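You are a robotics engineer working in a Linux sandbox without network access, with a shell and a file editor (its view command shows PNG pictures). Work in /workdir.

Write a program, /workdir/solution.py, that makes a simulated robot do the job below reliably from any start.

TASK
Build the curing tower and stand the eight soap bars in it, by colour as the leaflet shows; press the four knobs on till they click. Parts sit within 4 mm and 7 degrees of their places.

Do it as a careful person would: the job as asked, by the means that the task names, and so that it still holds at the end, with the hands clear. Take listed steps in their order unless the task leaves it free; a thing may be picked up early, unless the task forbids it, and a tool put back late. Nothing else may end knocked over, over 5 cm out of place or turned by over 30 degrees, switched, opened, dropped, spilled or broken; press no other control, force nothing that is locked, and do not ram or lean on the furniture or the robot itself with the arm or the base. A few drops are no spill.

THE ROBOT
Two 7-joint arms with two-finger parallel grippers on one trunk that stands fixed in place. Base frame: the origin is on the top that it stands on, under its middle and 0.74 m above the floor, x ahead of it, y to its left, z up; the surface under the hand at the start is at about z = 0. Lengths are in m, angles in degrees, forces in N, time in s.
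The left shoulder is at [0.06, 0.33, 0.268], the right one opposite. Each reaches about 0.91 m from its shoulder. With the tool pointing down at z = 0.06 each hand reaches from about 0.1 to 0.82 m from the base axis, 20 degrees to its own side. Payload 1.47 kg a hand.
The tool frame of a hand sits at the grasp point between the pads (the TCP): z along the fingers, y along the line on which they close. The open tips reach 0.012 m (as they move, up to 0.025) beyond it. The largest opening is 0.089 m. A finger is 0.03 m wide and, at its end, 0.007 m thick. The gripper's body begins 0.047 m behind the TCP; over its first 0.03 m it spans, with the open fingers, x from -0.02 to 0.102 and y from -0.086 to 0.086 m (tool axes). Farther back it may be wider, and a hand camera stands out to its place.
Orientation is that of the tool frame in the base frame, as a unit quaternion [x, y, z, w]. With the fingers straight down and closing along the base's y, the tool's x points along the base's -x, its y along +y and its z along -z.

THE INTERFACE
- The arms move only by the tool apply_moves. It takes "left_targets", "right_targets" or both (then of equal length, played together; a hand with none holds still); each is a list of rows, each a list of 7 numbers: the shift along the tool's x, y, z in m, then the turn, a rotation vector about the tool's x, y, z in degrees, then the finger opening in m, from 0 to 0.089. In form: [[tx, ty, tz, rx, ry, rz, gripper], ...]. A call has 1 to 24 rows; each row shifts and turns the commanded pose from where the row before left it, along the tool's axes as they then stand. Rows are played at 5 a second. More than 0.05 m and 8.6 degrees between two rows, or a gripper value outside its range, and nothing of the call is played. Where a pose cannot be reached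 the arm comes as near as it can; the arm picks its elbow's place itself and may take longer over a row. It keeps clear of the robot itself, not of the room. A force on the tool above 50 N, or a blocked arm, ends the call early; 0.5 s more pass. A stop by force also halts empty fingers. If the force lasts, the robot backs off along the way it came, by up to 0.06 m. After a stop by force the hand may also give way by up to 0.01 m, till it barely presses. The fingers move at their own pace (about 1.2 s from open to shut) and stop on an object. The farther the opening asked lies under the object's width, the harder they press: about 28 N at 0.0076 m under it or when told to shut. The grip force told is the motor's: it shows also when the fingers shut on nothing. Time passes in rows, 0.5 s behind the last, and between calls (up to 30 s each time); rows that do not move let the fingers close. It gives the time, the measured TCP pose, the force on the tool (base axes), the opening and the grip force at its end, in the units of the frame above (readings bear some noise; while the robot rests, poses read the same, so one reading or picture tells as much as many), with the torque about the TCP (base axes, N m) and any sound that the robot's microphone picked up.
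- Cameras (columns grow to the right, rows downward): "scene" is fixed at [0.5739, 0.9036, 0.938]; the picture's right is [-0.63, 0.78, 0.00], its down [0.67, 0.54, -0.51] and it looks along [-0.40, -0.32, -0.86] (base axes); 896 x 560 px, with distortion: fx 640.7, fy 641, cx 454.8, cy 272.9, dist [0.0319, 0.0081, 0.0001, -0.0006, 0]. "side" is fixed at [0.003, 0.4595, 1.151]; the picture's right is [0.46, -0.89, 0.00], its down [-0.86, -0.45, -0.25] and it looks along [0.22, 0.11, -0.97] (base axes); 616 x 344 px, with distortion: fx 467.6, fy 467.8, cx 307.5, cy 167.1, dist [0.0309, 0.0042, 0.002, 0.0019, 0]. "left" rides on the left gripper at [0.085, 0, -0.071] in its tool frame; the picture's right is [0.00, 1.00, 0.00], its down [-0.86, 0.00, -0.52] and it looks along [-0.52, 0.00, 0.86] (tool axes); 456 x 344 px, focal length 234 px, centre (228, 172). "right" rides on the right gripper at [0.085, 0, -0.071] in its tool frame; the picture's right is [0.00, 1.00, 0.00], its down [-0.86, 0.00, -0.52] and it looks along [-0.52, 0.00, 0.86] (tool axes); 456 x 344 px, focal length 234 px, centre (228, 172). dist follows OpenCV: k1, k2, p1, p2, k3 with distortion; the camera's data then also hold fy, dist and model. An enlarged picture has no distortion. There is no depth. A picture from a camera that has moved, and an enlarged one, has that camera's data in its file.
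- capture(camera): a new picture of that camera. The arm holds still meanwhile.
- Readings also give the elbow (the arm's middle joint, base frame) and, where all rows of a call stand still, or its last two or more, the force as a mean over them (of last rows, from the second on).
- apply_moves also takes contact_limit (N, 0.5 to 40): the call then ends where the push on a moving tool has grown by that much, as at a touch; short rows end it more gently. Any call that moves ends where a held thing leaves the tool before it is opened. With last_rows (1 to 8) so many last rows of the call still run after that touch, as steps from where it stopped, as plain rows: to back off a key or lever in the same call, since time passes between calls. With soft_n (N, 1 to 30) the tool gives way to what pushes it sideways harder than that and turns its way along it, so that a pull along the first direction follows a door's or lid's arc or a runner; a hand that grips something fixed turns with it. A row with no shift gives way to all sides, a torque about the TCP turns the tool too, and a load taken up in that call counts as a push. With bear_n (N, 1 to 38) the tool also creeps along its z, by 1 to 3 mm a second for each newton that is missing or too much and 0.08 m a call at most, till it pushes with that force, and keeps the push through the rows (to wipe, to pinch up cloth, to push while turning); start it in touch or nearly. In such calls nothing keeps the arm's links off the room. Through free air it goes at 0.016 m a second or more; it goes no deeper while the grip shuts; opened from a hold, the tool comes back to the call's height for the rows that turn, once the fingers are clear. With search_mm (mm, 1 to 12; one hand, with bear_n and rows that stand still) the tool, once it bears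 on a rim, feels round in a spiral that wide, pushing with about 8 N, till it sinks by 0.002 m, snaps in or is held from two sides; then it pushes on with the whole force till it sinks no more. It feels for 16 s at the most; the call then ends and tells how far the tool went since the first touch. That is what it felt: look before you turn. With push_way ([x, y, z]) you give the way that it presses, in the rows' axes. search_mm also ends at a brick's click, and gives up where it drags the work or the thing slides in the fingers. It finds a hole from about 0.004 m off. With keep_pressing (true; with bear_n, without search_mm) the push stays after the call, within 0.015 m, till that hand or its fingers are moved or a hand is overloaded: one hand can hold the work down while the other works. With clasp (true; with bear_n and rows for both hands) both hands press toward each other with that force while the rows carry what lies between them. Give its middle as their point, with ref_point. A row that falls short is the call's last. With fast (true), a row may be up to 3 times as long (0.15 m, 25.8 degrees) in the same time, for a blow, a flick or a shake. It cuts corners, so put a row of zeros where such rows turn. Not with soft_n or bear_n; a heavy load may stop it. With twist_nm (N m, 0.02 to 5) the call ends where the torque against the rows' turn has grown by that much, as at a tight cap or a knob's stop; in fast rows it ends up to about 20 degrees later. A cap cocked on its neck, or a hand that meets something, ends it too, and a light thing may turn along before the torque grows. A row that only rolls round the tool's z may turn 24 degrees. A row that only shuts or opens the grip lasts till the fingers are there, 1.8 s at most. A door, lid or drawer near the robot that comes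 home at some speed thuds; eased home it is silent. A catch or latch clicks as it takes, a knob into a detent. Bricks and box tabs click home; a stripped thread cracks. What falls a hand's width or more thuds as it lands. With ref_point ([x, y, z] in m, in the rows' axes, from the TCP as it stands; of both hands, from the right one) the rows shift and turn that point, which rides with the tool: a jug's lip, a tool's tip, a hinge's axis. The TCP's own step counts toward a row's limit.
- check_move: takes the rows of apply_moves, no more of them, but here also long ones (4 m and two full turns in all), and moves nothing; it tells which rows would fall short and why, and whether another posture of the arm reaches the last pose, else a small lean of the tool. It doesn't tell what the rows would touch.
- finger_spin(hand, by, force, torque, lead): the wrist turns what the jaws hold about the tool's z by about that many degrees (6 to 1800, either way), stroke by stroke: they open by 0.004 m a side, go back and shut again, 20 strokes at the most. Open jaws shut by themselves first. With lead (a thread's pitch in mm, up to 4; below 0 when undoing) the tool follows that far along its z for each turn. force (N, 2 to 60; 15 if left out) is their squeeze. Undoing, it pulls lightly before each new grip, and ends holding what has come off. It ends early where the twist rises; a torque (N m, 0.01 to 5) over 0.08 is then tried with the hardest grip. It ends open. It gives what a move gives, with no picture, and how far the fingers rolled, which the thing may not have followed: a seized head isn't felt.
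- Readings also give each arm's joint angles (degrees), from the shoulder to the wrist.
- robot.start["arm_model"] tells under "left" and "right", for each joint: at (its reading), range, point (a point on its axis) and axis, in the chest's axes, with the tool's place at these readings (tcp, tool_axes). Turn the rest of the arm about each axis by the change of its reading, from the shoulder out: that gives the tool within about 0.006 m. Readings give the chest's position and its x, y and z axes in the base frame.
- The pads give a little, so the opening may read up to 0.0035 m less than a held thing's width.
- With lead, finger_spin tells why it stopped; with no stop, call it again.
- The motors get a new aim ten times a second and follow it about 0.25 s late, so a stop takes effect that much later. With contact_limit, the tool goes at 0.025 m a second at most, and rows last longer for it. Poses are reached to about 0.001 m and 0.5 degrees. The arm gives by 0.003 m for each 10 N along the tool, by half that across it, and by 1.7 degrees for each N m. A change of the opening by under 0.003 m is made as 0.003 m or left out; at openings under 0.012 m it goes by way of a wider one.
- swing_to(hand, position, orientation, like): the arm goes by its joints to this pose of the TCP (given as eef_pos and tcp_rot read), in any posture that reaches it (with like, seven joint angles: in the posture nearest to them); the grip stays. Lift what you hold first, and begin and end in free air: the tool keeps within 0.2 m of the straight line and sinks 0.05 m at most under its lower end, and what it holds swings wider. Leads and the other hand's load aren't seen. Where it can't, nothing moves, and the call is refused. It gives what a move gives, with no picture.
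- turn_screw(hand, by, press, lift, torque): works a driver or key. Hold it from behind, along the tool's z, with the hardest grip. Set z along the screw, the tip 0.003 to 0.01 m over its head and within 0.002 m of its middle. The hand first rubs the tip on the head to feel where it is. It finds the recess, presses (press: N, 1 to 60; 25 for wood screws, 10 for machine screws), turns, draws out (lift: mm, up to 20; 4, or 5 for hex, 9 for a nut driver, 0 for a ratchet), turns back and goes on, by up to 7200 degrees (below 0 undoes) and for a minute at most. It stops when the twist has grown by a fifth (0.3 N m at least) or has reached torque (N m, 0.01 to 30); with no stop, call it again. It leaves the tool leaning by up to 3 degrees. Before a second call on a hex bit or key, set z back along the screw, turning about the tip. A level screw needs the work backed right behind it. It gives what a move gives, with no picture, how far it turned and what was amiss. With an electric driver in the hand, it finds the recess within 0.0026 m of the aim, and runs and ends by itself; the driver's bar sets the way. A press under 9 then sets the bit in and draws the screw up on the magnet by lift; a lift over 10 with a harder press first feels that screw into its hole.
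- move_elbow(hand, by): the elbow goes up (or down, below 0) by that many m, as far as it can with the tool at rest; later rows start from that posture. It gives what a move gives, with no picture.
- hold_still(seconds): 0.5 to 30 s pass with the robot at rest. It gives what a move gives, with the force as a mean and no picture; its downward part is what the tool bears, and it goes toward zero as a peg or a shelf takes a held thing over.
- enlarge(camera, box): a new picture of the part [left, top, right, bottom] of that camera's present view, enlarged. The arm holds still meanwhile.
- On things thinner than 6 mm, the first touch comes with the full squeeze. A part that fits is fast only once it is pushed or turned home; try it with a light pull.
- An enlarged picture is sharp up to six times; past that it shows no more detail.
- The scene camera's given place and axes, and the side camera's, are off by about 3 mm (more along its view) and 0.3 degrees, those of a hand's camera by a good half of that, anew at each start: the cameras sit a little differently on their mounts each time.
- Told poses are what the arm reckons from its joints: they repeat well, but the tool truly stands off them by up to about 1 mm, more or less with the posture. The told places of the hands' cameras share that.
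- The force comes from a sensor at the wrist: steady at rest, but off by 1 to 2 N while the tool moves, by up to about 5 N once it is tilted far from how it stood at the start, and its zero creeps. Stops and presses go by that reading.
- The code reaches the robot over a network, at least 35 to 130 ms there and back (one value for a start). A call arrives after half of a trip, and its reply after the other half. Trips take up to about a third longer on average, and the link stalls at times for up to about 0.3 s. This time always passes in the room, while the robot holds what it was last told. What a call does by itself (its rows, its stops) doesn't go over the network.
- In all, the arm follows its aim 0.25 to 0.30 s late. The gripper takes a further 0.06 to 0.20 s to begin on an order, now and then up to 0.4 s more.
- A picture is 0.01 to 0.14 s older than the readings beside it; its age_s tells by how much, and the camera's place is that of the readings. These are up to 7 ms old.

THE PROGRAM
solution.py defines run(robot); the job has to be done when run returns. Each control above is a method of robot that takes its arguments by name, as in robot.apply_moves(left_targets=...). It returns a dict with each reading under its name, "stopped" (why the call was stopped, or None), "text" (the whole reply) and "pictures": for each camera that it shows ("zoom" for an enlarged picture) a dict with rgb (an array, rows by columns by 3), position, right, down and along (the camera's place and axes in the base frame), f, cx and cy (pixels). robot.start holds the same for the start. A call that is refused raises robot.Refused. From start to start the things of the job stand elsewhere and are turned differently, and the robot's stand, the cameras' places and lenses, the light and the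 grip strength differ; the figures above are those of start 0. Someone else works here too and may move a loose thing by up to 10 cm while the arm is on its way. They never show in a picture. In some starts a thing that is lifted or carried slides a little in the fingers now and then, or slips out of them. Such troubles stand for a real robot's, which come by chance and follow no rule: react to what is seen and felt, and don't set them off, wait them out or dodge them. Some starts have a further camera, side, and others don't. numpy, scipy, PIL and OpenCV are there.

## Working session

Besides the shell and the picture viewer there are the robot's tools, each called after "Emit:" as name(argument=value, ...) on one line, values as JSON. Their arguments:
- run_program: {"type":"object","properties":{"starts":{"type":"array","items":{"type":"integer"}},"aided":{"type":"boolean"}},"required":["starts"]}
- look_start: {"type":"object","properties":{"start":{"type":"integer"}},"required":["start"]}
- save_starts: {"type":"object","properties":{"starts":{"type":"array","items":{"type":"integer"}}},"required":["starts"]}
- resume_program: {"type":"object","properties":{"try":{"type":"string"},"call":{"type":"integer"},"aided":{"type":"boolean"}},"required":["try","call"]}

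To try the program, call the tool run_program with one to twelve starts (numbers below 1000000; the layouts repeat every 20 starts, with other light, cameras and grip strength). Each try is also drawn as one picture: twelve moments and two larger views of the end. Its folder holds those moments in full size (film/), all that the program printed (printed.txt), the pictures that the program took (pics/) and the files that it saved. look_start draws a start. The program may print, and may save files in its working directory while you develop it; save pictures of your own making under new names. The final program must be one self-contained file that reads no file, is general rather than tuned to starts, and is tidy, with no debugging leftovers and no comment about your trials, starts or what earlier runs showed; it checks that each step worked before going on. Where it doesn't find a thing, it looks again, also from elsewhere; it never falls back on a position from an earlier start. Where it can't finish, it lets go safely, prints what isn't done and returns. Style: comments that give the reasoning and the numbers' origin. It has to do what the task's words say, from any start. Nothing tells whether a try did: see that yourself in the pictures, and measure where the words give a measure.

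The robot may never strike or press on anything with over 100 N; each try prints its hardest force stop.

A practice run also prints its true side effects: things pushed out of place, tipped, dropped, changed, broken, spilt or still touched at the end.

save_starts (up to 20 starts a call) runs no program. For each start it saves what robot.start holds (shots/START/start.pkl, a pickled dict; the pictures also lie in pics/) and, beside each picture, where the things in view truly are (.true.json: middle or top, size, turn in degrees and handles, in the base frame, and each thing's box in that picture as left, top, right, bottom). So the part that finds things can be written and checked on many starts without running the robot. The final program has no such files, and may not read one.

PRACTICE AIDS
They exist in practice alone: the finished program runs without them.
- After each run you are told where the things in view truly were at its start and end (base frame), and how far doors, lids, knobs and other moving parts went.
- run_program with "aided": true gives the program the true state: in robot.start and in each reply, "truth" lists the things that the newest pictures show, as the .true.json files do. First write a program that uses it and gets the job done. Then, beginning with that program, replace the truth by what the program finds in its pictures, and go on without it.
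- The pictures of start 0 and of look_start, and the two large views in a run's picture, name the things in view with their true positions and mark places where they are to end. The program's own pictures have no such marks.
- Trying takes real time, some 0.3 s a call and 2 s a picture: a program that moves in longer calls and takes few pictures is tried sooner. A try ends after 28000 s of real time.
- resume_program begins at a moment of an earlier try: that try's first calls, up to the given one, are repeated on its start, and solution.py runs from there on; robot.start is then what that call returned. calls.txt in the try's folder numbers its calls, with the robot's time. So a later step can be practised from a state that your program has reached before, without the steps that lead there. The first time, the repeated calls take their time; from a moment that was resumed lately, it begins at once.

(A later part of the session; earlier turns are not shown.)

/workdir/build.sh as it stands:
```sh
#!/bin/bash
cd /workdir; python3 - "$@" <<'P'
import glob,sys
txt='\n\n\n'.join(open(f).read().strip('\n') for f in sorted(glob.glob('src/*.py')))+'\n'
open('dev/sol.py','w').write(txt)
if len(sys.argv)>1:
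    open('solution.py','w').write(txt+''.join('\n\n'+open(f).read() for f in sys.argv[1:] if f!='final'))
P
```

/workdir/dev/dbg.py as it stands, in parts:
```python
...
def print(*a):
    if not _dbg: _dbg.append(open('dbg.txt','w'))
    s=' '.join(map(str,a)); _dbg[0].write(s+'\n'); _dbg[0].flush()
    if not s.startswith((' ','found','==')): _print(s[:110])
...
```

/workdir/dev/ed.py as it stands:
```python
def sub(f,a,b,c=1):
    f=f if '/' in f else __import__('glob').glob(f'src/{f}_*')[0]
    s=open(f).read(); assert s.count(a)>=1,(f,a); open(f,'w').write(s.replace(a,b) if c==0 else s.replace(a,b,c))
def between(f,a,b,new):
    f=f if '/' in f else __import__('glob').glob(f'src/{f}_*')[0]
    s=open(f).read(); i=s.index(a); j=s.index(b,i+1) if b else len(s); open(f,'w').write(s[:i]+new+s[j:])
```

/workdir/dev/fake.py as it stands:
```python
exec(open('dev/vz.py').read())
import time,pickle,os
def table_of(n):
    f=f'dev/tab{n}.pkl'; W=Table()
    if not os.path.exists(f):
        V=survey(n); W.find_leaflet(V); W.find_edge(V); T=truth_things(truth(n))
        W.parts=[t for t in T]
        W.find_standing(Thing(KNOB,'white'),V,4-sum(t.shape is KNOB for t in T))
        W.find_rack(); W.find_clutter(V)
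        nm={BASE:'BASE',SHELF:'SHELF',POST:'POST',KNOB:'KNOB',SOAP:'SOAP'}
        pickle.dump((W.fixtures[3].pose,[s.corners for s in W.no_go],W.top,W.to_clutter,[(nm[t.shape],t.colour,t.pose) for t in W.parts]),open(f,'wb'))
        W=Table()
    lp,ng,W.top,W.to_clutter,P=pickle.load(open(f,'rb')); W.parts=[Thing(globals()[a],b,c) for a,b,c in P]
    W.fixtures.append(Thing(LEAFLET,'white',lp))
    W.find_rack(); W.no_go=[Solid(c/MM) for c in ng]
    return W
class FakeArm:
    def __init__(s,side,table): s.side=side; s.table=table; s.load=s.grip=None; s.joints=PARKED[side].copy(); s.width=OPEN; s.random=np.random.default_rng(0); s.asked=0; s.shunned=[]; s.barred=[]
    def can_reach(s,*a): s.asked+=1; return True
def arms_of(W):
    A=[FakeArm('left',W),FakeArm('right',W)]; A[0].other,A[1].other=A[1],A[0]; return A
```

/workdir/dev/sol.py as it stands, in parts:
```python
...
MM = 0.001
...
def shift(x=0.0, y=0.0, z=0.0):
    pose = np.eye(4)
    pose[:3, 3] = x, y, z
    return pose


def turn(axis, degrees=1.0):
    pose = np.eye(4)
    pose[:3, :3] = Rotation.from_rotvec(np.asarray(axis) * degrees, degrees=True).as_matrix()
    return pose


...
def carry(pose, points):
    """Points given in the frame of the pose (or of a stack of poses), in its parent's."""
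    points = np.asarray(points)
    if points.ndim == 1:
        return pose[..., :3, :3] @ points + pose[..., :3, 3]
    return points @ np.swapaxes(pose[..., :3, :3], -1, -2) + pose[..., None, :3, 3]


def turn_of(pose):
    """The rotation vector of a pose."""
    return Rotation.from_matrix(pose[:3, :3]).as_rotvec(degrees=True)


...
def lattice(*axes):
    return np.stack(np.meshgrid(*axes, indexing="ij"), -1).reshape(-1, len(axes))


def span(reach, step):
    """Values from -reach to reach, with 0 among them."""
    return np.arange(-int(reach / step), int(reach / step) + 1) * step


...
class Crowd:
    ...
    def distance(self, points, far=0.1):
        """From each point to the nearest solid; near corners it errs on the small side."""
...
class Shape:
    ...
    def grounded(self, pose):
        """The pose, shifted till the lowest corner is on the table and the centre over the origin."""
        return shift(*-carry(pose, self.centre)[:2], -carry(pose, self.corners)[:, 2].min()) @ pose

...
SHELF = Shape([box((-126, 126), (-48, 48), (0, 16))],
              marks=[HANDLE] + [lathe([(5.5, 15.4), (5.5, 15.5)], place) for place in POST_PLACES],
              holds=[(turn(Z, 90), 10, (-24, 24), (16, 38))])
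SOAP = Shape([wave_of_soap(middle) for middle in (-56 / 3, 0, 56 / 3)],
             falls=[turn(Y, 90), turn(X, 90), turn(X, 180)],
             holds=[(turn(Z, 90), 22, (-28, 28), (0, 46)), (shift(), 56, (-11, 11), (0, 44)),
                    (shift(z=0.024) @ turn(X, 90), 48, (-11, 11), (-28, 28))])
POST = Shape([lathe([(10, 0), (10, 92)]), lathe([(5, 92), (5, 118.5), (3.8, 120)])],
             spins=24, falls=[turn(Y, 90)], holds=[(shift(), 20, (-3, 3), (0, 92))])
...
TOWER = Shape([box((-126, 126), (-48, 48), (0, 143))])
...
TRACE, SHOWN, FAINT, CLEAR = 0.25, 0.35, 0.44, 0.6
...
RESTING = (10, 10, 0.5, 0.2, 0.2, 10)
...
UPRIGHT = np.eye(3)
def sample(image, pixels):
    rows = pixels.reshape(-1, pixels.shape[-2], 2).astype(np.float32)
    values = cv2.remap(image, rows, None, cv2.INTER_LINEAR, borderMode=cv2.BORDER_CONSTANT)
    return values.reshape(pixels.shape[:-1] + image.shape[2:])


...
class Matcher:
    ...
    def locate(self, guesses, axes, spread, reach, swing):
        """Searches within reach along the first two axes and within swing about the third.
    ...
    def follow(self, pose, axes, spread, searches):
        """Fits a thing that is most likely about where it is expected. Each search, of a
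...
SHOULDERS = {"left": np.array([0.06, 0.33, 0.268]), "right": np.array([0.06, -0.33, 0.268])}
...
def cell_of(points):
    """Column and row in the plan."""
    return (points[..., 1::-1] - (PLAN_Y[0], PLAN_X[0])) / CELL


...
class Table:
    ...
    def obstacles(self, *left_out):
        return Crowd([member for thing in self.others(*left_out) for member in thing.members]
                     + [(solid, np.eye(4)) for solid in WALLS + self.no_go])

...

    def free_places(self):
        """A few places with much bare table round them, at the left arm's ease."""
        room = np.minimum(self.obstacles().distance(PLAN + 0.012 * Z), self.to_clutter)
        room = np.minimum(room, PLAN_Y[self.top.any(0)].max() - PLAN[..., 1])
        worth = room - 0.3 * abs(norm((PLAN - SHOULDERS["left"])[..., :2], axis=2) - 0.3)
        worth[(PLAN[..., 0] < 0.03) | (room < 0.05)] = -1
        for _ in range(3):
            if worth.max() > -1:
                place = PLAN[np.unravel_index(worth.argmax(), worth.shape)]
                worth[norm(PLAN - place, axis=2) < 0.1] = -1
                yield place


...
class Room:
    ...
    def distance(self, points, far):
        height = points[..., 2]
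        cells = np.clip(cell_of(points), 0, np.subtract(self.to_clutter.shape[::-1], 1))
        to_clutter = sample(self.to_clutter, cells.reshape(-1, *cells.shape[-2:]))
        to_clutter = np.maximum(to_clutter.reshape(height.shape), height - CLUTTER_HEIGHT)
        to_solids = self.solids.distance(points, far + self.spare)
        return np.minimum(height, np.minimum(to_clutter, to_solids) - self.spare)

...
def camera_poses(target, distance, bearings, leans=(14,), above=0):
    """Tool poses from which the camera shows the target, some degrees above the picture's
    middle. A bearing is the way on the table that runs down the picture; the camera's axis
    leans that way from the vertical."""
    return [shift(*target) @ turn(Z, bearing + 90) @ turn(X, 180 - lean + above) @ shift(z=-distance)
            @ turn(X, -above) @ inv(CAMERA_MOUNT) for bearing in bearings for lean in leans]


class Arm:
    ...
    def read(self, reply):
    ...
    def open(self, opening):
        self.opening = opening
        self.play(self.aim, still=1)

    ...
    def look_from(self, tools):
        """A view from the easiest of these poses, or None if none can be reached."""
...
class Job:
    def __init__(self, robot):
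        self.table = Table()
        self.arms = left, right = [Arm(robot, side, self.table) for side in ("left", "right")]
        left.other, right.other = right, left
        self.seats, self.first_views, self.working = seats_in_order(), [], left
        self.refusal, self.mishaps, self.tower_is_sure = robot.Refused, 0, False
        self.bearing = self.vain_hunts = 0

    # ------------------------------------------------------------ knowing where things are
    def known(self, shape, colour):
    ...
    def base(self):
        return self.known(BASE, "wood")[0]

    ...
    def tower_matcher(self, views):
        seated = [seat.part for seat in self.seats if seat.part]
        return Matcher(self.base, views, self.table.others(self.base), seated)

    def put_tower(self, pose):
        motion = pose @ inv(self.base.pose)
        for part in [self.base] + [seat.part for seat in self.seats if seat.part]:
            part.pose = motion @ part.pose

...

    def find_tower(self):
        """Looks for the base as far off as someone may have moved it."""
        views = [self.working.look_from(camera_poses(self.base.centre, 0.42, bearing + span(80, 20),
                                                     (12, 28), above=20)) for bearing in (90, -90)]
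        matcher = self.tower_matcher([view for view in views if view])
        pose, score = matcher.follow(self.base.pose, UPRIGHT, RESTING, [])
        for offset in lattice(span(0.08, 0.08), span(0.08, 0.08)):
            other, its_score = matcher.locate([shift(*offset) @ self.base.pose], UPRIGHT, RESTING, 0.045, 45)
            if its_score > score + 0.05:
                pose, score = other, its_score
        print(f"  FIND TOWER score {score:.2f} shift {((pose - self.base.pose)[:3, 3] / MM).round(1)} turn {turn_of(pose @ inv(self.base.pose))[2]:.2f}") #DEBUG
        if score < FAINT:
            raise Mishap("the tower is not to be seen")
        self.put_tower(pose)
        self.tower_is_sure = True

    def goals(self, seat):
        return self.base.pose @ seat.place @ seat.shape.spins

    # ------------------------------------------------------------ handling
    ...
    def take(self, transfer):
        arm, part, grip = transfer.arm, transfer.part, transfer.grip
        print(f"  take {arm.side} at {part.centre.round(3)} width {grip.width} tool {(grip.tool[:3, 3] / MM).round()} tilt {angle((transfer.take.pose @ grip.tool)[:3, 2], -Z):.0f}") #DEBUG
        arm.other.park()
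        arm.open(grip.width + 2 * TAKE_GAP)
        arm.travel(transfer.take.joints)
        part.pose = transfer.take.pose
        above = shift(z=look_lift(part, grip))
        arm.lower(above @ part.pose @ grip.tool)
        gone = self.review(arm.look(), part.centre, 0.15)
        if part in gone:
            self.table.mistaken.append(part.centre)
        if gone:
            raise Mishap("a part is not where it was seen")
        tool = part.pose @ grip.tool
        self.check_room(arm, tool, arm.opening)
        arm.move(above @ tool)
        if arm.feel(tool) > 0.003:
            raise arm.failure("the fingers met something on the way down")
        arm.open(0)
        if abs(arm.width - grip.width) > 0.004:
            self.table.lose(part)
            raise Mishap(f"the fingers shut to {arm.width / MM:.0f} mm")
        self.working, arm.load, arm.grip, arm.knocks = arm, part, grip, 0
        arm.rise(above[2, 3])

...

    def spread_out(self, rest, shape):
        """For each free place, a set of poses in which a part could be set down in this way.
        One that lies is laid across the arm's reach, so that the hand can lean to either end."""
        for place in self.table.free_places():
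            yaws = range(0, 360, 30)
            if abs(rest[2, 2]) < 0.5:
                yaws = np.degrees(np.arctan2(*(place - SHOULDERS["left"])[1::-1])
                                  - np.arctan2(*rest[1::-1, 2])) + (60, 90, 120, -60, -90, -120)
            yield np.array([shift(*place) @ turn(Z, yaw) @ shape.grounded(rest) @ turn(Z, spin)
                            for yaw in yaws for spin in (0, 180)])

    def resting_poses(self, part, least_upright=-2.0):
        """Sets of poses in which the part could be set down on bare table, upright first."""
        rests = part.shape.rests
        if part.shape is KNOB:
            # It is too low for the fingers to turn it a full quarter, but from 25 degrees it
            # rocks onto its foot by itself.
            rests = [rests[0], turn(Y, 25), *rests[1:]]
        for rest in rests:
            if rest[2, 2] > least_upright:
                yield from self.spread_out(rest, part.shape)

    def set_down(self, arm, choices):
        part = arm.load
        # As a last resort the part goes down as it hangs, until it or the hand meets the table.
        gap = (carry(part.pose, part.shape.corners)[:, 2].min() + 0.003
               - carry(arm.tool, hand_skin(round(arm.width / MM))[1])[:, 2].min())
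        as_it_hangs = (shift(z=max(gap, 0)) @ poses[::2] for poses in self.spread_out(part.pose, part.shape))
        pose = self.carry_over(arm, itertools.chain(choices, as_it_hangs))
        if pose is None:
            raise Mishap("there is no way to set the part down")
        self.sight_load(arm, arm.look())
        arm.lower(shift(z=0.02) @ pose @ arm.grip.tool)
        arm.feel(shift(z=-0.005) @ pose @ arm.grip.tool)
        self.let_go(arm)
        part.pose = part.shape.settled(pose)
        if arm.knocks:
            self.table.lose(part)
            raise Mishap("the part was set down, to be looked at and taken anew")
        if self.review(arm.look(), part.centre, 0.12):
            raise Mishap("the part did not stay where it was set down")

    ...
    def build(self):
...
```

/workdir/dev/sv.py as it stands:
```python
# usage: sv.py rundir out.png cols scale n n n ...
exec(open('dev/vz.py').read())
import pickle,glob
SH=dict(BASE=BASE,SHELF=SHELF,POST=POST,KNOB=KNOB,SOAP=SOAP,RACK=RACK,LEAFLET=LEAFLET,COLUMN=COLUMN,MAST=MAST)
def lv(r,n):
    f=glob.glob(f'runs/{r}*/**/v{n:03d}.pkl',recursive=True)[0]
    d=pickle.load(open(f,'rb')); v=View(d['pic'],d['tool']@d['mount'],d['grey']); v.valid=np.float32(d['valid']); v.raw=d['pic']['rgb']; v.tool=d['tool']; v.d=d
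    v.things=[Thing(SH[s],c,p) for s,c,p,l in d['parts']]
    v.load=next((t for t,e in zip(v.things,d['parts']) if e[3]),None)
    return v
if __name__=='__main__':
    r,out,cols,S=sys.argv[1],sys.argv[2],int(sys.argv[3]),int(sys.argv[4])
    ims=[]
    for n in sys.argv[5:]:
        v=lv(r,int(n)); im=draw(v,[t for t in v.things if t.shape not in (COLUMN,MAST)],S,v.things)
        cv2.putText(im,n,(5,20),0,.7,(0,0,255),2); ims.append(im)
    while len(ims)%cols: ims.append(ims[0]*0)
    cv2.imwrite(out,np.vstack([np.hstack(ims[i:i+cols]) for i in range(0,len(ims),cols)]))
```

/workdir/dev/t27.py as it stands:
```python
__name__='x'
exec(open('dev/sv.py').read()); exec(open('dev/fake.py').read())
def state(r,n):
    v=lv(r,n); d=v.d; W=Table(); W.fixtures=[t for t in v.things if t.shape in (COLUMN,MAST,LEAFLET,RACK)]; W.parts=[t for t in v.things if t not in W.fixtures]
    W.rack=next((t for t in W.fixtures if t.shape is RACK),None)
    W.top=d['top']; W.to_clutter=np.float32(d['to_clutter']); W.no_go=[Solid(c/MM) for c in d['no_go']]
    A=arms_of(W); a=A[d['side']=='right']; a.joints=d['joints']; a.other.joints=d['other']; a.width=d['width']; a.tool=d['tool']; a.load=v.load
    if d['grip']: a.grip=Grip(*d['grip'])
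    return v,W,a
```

View /workdir/dev/o.png

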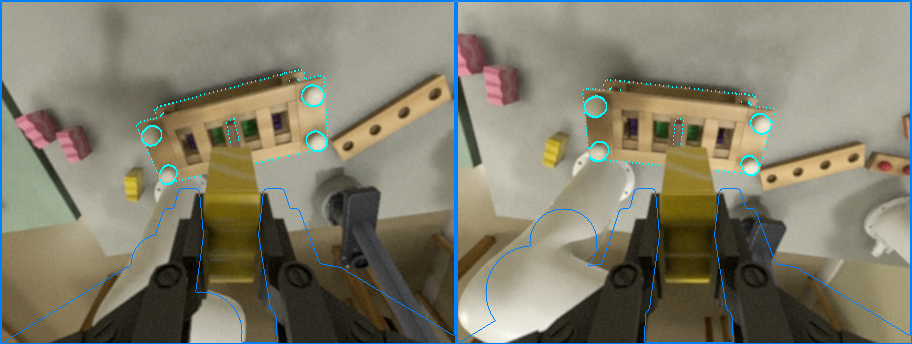

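```bash
cd /workdir; export OMP_NUM_THREADS=1; cat > /tmp/e.py <<'E'
exec(open('dev/ed.py').read())
between('i','    def find_tower','    def goals','''    def find_tower(self):
        """Looks for the base as far off as someone may have moved it."""
        views = [self.working.look_from(camera_poses(self.base.centre, 0.42, bearing + span(80, 20),
                                                     (12, 28), above=20)) for bearing in (90, -90)]
        views, before = [view for view in views if view], self.base.pose
        matcher = self.tower_matcher(views)
        pose, score = matcher.follow(before, UPRIGHT, RESTING, [])
        for offset in lattice(span(0.08, 0.08), span(0.08, 0.08)):
            other, its_score = matcher.locate([shift(*offset) @ before], UPRIGHT, RESTING, 0.045, 45)
            if its_score > score + 0.05:
                pose, score = other, its_score
        # Only at the new place do its parts hide one another as they do in the pictures.
        self.put_tower(pose)
        pose, score = self.tower_matcher(views).follow(pose, UPRIGHT, RESTING, [])
        print(f"  FIND TOWER score {score:.2f} shift {((pose - before)[:3, 3] / MM).round(1)} turn {turn_of(pose @ inv(before))[2]:.2f}") #DEBUG
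        self.tower_is_sure = score > SHOWN
        self.put_tower(pose if self.tower_is_sure else before)

''')
between('i','    def spread_out','    def resting_poses','''    def spread_out(self, part, rest, spins):
        """For each free place, a set of poses in which the part could be set down in this way.
        One that lies is laid across the arm's reach, so that the hand can lean to either end."""
        for place in self.table.free_places():
            yaws = range(0, 360, 30)
            if abs(rest[2, 2]) < 0.5:
                yaws = np.degrees(np.arctan2(*(place - SHOULDERS["left"])[1::-1])
                                  - np.arctan2(*rest[1::-1, 2])) + (60, 90, 120, -60, -90, -120)
            poses = np.array([shift(*place) @ turn(Z, yaw) @ part.shape.grounded(rest) @ turn(Z, spin)
                              for yaw in yaws for spin in spins])
            poses = poses[self.table.has_room(part, poses)]
            if len(poses):
                yield poses

''')
sub('i','yield from self.spread_out(rest, part.shape)','yield from self.spread_out(part, rest, (0, 180))')
sub('i','''        # As a last resort the part goes down as it hangs, until it or the hand meets the table.
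''','''        # Failing these, the part goes down as it hangs, until it or the hand meets the table,
        # or else back to where it came from.
''')
sub('i','''poses[::2] for poses in self.spread_out(part.pose, part.shape))''','''poses for poses in self.spread_out(part, part.pose, [0]))''')
sub('i','itertools.chain(choices, as_it_hangs))','itertools.chain(choices, as_it_hangs, [self.taken_from[None]]))')
sub('i','''        self.working, arm.load, arm.grip, arm.knocks = arm, part, grip, 0
''','''        self.working, self.taken_from = arm, part.pose
        arm.load, arm.grip, arm.knocks = part, grip, 0
''')
sub('i','        self.bearing = self.vain_hunts = 0\n','        self.bearing = self.vain_hunts = 0\n        self.taken_from = None\n')
sub('e','''    def free_places(self):''','''    def has_room(self, part, poses):
        """Whether there is bare table under and round the part in each of these poses."""
        points = carry(poses, part.shape.skin)
        to_clutter = sample(self.to_clutter * self.top, cell_of(points))
        return np.minimum(self.obstacles(part).distance(points), to_clutter).min(1) > 0.008

    def free_places(self):''')
E
python3 /tmp/e.py; ./build.sh; cat > /tmp/t.py <<'E'
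exec(open('dev/t27.py').read())
for r,n in (('032_start75',37),('031_start71',40),('028_start66',45),('028_start63',20)):
    v,W,a=state(r,n); J=Job.__new__(Job); J.table=W
    for sh in (SHELF,POST,SOAP):
        p=next(t for t in W.parts if t.shape is sh)
        print(r,n,[(ps[0,:2,3].round(2).tolist(),len(ps)) for rest in sh.rests[:2] for ps in J.spread_out(p,rest,(0,180))])
E
python3 /tmp/t.py; cat dev/t22.py | head -30
```

```text
032_start75 37 []
032_start75 37 [([0.18, 0.06], 24), ([0.36, 0.33], 12), ([0.37, 0.45], 12)]
032_start75 37 [([0.38, 0.38], 24), ([0.37, 0.51], 24), ([0.18, 0.06], 24), ([0.37, 0.36], 12), ([0.37, 0.48], 12), ([0.15, 0.06], 12)]
031_start71 40 []
031_start71 40 [([0.15, 0.07], 24), ([0.03, 0.5], 24), ([0.03, 0.13], 24), ([0.09, 0.08], 12), ([0.09, 0.48], 12), ([-0.02, 0.17], 12)]
031_start71 40 [([0.15, 0.07], 24), ([0.03, 0.5], 24), ([0.03, 0.13], 24), ([0.12, 0.08], 12), ([0.05, 0.49], 12), ([0.01, 0.15], 12)]
028_start66 45 [([0.36, 0.28], 4)]
028_start66 45 [([0.36, 0.28], 24), ([0.36, 0.38], 24), ([0.03, 0.58], 24), ([0.32, 0.23], 12), ([0.34, 0.33], 12), ([0.09, 0.56], 12)]
028_start66 45 [([0.36, 0.28], 24), ([0.36, 0.38], 24), ([0.03, 0.58], 24), ([0.34, 0.26], 12), ([0.35, 0.36], 12), ([0.05, 0.57], 12)]
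028_start63 20 []
028_start63 20 [([0.03, 0.68], 24), ([0.07, 0.14], 24), ([0.37, 0.08], 24), ([0.09, 0.65], 12), ([0.01, 0.17], 12), ([0.31, 0.06], 12)]
028_start63 20 [([0.03, 0.68], 24), ([0.07, 0.14], 24), ([0.37, 0.08], 24), ([0.05, 0.67], 12), ([0.04, 0.15], 12), ([0.35, 0.07], 12)]
# fallen parts: can the planner bring them home?
exec(open('dev/fake.py').read())
def job_of(n):
    J=Job.__new__(Job); J.table=table_of(n); J.arms=arms_of(J.table); J.seats=seats_in_order(); return J
def setup(n,k,rest,seed):
    J=job_of(n); W=J.table; rng=np.random.default_rng(seed)
    for s in J.seats[:k]:
        c=J.loose(J.known(s.shape,s.colour))
        if c: s.part=c[0]; c[0].pose=J.goals(s)[0]
    seat=J.seats[k]; c=J.loose(J.known(seat.shape,seat.colour)); part=c[rng.integers(len(c))]
    for o in c:
        if o is not part: o.colour='x'
    R=Room(J.arms[0]); R.solids=W.obstacles(part); p0=part.centre
    for i in range(500):
        P=shift(*(p0[:2]+rng.normal(0,.03+i*1e-4,2)))@turn(Z,rng.uniform(0,360))@part.shape.rests[rest]
        pts=carry(P,part.shape.skin); pts=pts[pts[:,2]>.006]
        if R.distance(pts).min()>.002: break
    part.pose=P; return J,seat,part
def solve(J,seat,part):
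    line=''
    for step in range(4):
        t0=time.time(); tr=plan_transfer(J.arms,[part],J.goals(seat))
        if tr: return line+f' HOME({tr.arm.side[0]} {time.time()-t0:.0f}s)'
        line+=f' no({time.time()-t0:.0f}s)'; t0=time.time()
        for poses in J.resting_poses(part,part.pose[2,2]-.5):
            tr=plan_transfer(J.arms,[part],poses)
            if tr: part.pose=part.shape.settled(tr.put.pose); line+=f' aside up={part.pose[2,2]:.0f}({time.time()-t0:.0f}s)'; break
        else: return line+f' STUCK({time.time()-t0:.0f}s)'
    return line+' LOOP'
if __name__=='__main__':
```

```bash
cd /workdir; cat > build.sh <<'E'
#!/bin/bash
# ./build.sh -> dev/sol.py ; ./build.sh final -> solution.py without #DEBUG lines ; ./build.sh dev/dbg.py [..] -> debug solution.py
cd /workdir; python3 - "$@" <<'P'
import glob,sys
txt='\n\n\n'.join(open(f).read().strip('\n') for f in sorted(glob.glob('src/*.py')))+'\n'
open('dev/sol.py','w').write(txt)
if sys.argv[1:]==['final']:
    open('solution.py','w').write(''.join(l for l in txt.splitlines(True) if '#DEBUG' not in l))
elif len(sys.argv)>1:
    open('solution.py','w').write(txt+''.join('\n\n'+open(f).read() for f in sys.argv[1:]))
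P
E
./build.sh final; python3 -c "import solution"; python3 -c "import black" 2>&1 | tail -1; awk 'length>100 && !/#DEBUG/ {print FILENAME":"FNR": "$0}' src/*.py | sed 's/src\/\(.\)_[a-z]*.py/\1/'; cat > dev/unused.py <<'E'
import ast,re,collections
s=open('solution.py').read(); t=ast.parse(s); names=collections.Counter(re.findall(r'[A-Za-z_]\w*',re.sub(r'#.*','',s)))
d=set()
for n in ast.walk(t):
    if isinstance(n,(ast.FunctionDef,ast.ClassDef)): d.add(n.name)
    if isinstance(n,ast.Name) and isinstance(n.ctx,ast.Store): d.add(n.id)
    if isinstance(n,ast.Attribute) and isinstance(n.ctx,ast.Store): d.add(n.attr)
    if isinstance(n,ast.alias): d.add(n.asname or n.name)
print('unused:',[x for x in d if names[x]<2])
for f in ast.walk(t):
    if isinstance(f,ast.FunctionDef):
        st={n.id for n in ast.walk(f) if isinstance(n,ast.Name) and isinstance(n.ctx,ast.Store)}|{a.arg for a in f.args.args}; ld={n.id for n in ast.walk(f) if isinstance(n,ast.Name) and isinstance(n.ctx,ast.Load)}
        if st-ld-{'_','self'}: print(f.name,st-ld-{'_','self'})
E
python3 dev/unused.py; wc solution.py
```

```text
ModuleNotFoundError: No module named 'black'
c:29:         """The pose, shifted till the lowest corner is on the table and the centre over the origin."""
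c:82: KNOB = Shape([lathe([(11.5, 0), (11.5, 15), (9.8, 19.8), (6, 23)])], marks=[lathe([(5.2, 0), (5.2, 0.1)])],
d:167:                 piece, np.eye(4) if piece is thing else inv(thing.pose) @ piece.pose, crowd_of(rest),
d:186:                          | alike.hides(view.eye, points + 2 * pixel * outward + 0.2 * sight) & ~mark)
d:224:             yield view, points, normal, *view.edge_near(colour, pixels, normal, max(2.0, reach / pixel))
d:249:                                  + [np.cross(axis, points - pivot) * np.radians(1) for axis in axes])
e:76:         best *= ramp(mean_under(disc(0.02), *top_view(views, "grey", [0.012], in_the_way)), 0.6, 0.9)
e:93:         like = cv2.morphologyEx(np.uint8(like & ~alike & (view.valid > 0)), cv2.MORPH_OPEN, np.ones((5, 5)))
e:105:         if norm(ends[0] - ends[1]) < 0.4 * thing.shape.radius and 0 < ends[0, 2] < 0.2 and min(lengths) > 0.1:
e:124:         self.no_go = [box((430, 700), (-900, 1400), (0, 275)), box((-100, 700), (-900, 1400), (0, 140))]
e:230:             tumbles = [matcher.tumble(hint.centre) + [shift(z=z) @ hint.pose for z in (0, 0.01, 0.02, 0.03)]]
e:235:         resting = [matcher.locate([pose], UPRIGHT, RESTING, 0.012, 180 if shape is KNOB else 10) for pose in guesses]
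e:244:         return self.new_among(thing, [pose for snugness, pose in sorted(found, key=lambda entry: -entry[0])
f:25:     cross, radians = np.array([[0, -z, y], [z, 0, -x], [-y, x, 0]]), np.asarray(radians)[..., None, None]
g:48:                                                  (0, 0.3), span(0.008, 0.004 if shape.round else 0.008)):
g:55:                 if min(0.3 * height, 0.008) < bite < 0.025 and along[touched].max() > depth + tip - 0.004:
g:56:                     lever = abs(carry(inv(frame @ line), shape.centre)[0]) + abs(across[touched].mean())
g:80:         tool, balls = forward(other.side, PARKED[other.side] if other_joints is None else other_joints)
g:117:             (self.distance(points[:, :outer.sum()], 0.075) - BALL_RADII[outer]).min(1) / OFF_TRAVEL], 0) > self.care
g:126:         room = min(self.distance(points, 2 * OFF_TRAVEL).min(), points[..., 2].min() - CLUTTER_HEIGHT)
g:217:         costs = grip_costs + tilt_cost(starts[:, None] @ tools).min(0) + norm(part.centre - goals[0, :3, 3])
g:241:         roomy = Room(best.arm, spare=0.003).spot(best.part.pose @ best.part.shape.spins, best.grip, TAKE_GAP)
h:10:     return [shift(*target) @ turn(Z, bearing + 90) @ turn(X, 180 - lean + above) @ shift(z=-distance)
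i:49: PRESSES = [Grip(shift(z=0.023) @ turn(Y, 180 + tilt) @ shift(0.013 * np.sign(tilt), 0, -fingertip(0)), 0)
i:84:         kinds = [(SHELF, "wood"), (BASE, "wood")] + [seat.kind for seat in self.seats if seat.shape is not SHELF]
i:101:             views = [arm.look_from(camera_poses((0.42, y, 0), 0.45, span(170, 20))) for y in (0.2, 0.6)]
i:117:             view = arm.look_from(camera_poses(target, distance + farther, self.bearing + span(spread, 20), (12, 28)))
i:136:             views = [view for _ in range(3) for view in self.look_at(find.centre, 0.16 + 2 * find.shape.radius)]
i:205:         by_edges, by_colour = [Matcher(Thing(part.shape, colour, part.pose), [view], self.table.others(part))
i:253:             other, its_score = matcher.locate([shift(*offset) @ before], UPRIGHT, RESTING, 0.045, 45)
i:427:             poses = np.array([shift(*place) @ turn(Z, yaw) @ part.shape.grounded(rest) @ turn(Z, spin)
i:450:         as_it_hangs = (shift(z=max(gap, 0)) @ poses for poses in self.spread_out(part, part.pose, [0]))
i:513:             strays = [part for part in self.loose(self.table.parts) if tower.distance(part.centre) < 0.005]
i:525:         if not (arm.load.kind == seat.kind and arm.knocks < 2 and not self.in_the_way(seat) and self.insert(arm, seat)):
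i:581:                 deck = list(itertools.takewhile(lambda seat: seat.shape in (SOAP, POST), done[::-1]))[::-1]
unused: ['run']
locate {'score'}
  2011  12503 102957 solution.py
```

```bash
cd /workdir; ls; wc -l src/*.py solution.py; cat build.sh
```

```text
build.sh
dev
pics
runs
shots
solution.py
src
start0
    15 src/a_head.py
   130 src/b_geom.py
   130 src/c_shapes.py
   310 src/d_vision.py
   263 src/e_table.py
   106 src/f_body.py
   244 src/g_plan.py
   213 src/h_arm.py
   606 src/i_job.py
  2011 solution.py
  4028 total
#!/bin/bash
# ./build.sh -> dev/sol.py ; ./build.sh final -> solution.py without #DEBUG lines ; ./build.sh dev/dbg.py [..] -> debug solution.py
cd /workdir; python3 - "$@" <<'P'
import glob,sys
txt='\n\n\n'.join(open(f).read().strip('\n') for f in sorted(glob.glob('src/*.py')))+'\n'
open('dev/sol.py','w').write(txt)
if sys.argv[1:]==['final']:
    open('solution.py','w').write(''.join(l for l in txt.splitlines(True) if '#DEBUG' not in l))
elif len(sys.argv)>1:
    open('solution.py','w').write(txt+''.join('\n\n'+open(f).read() for f in sys.argv[1:]))
P
```

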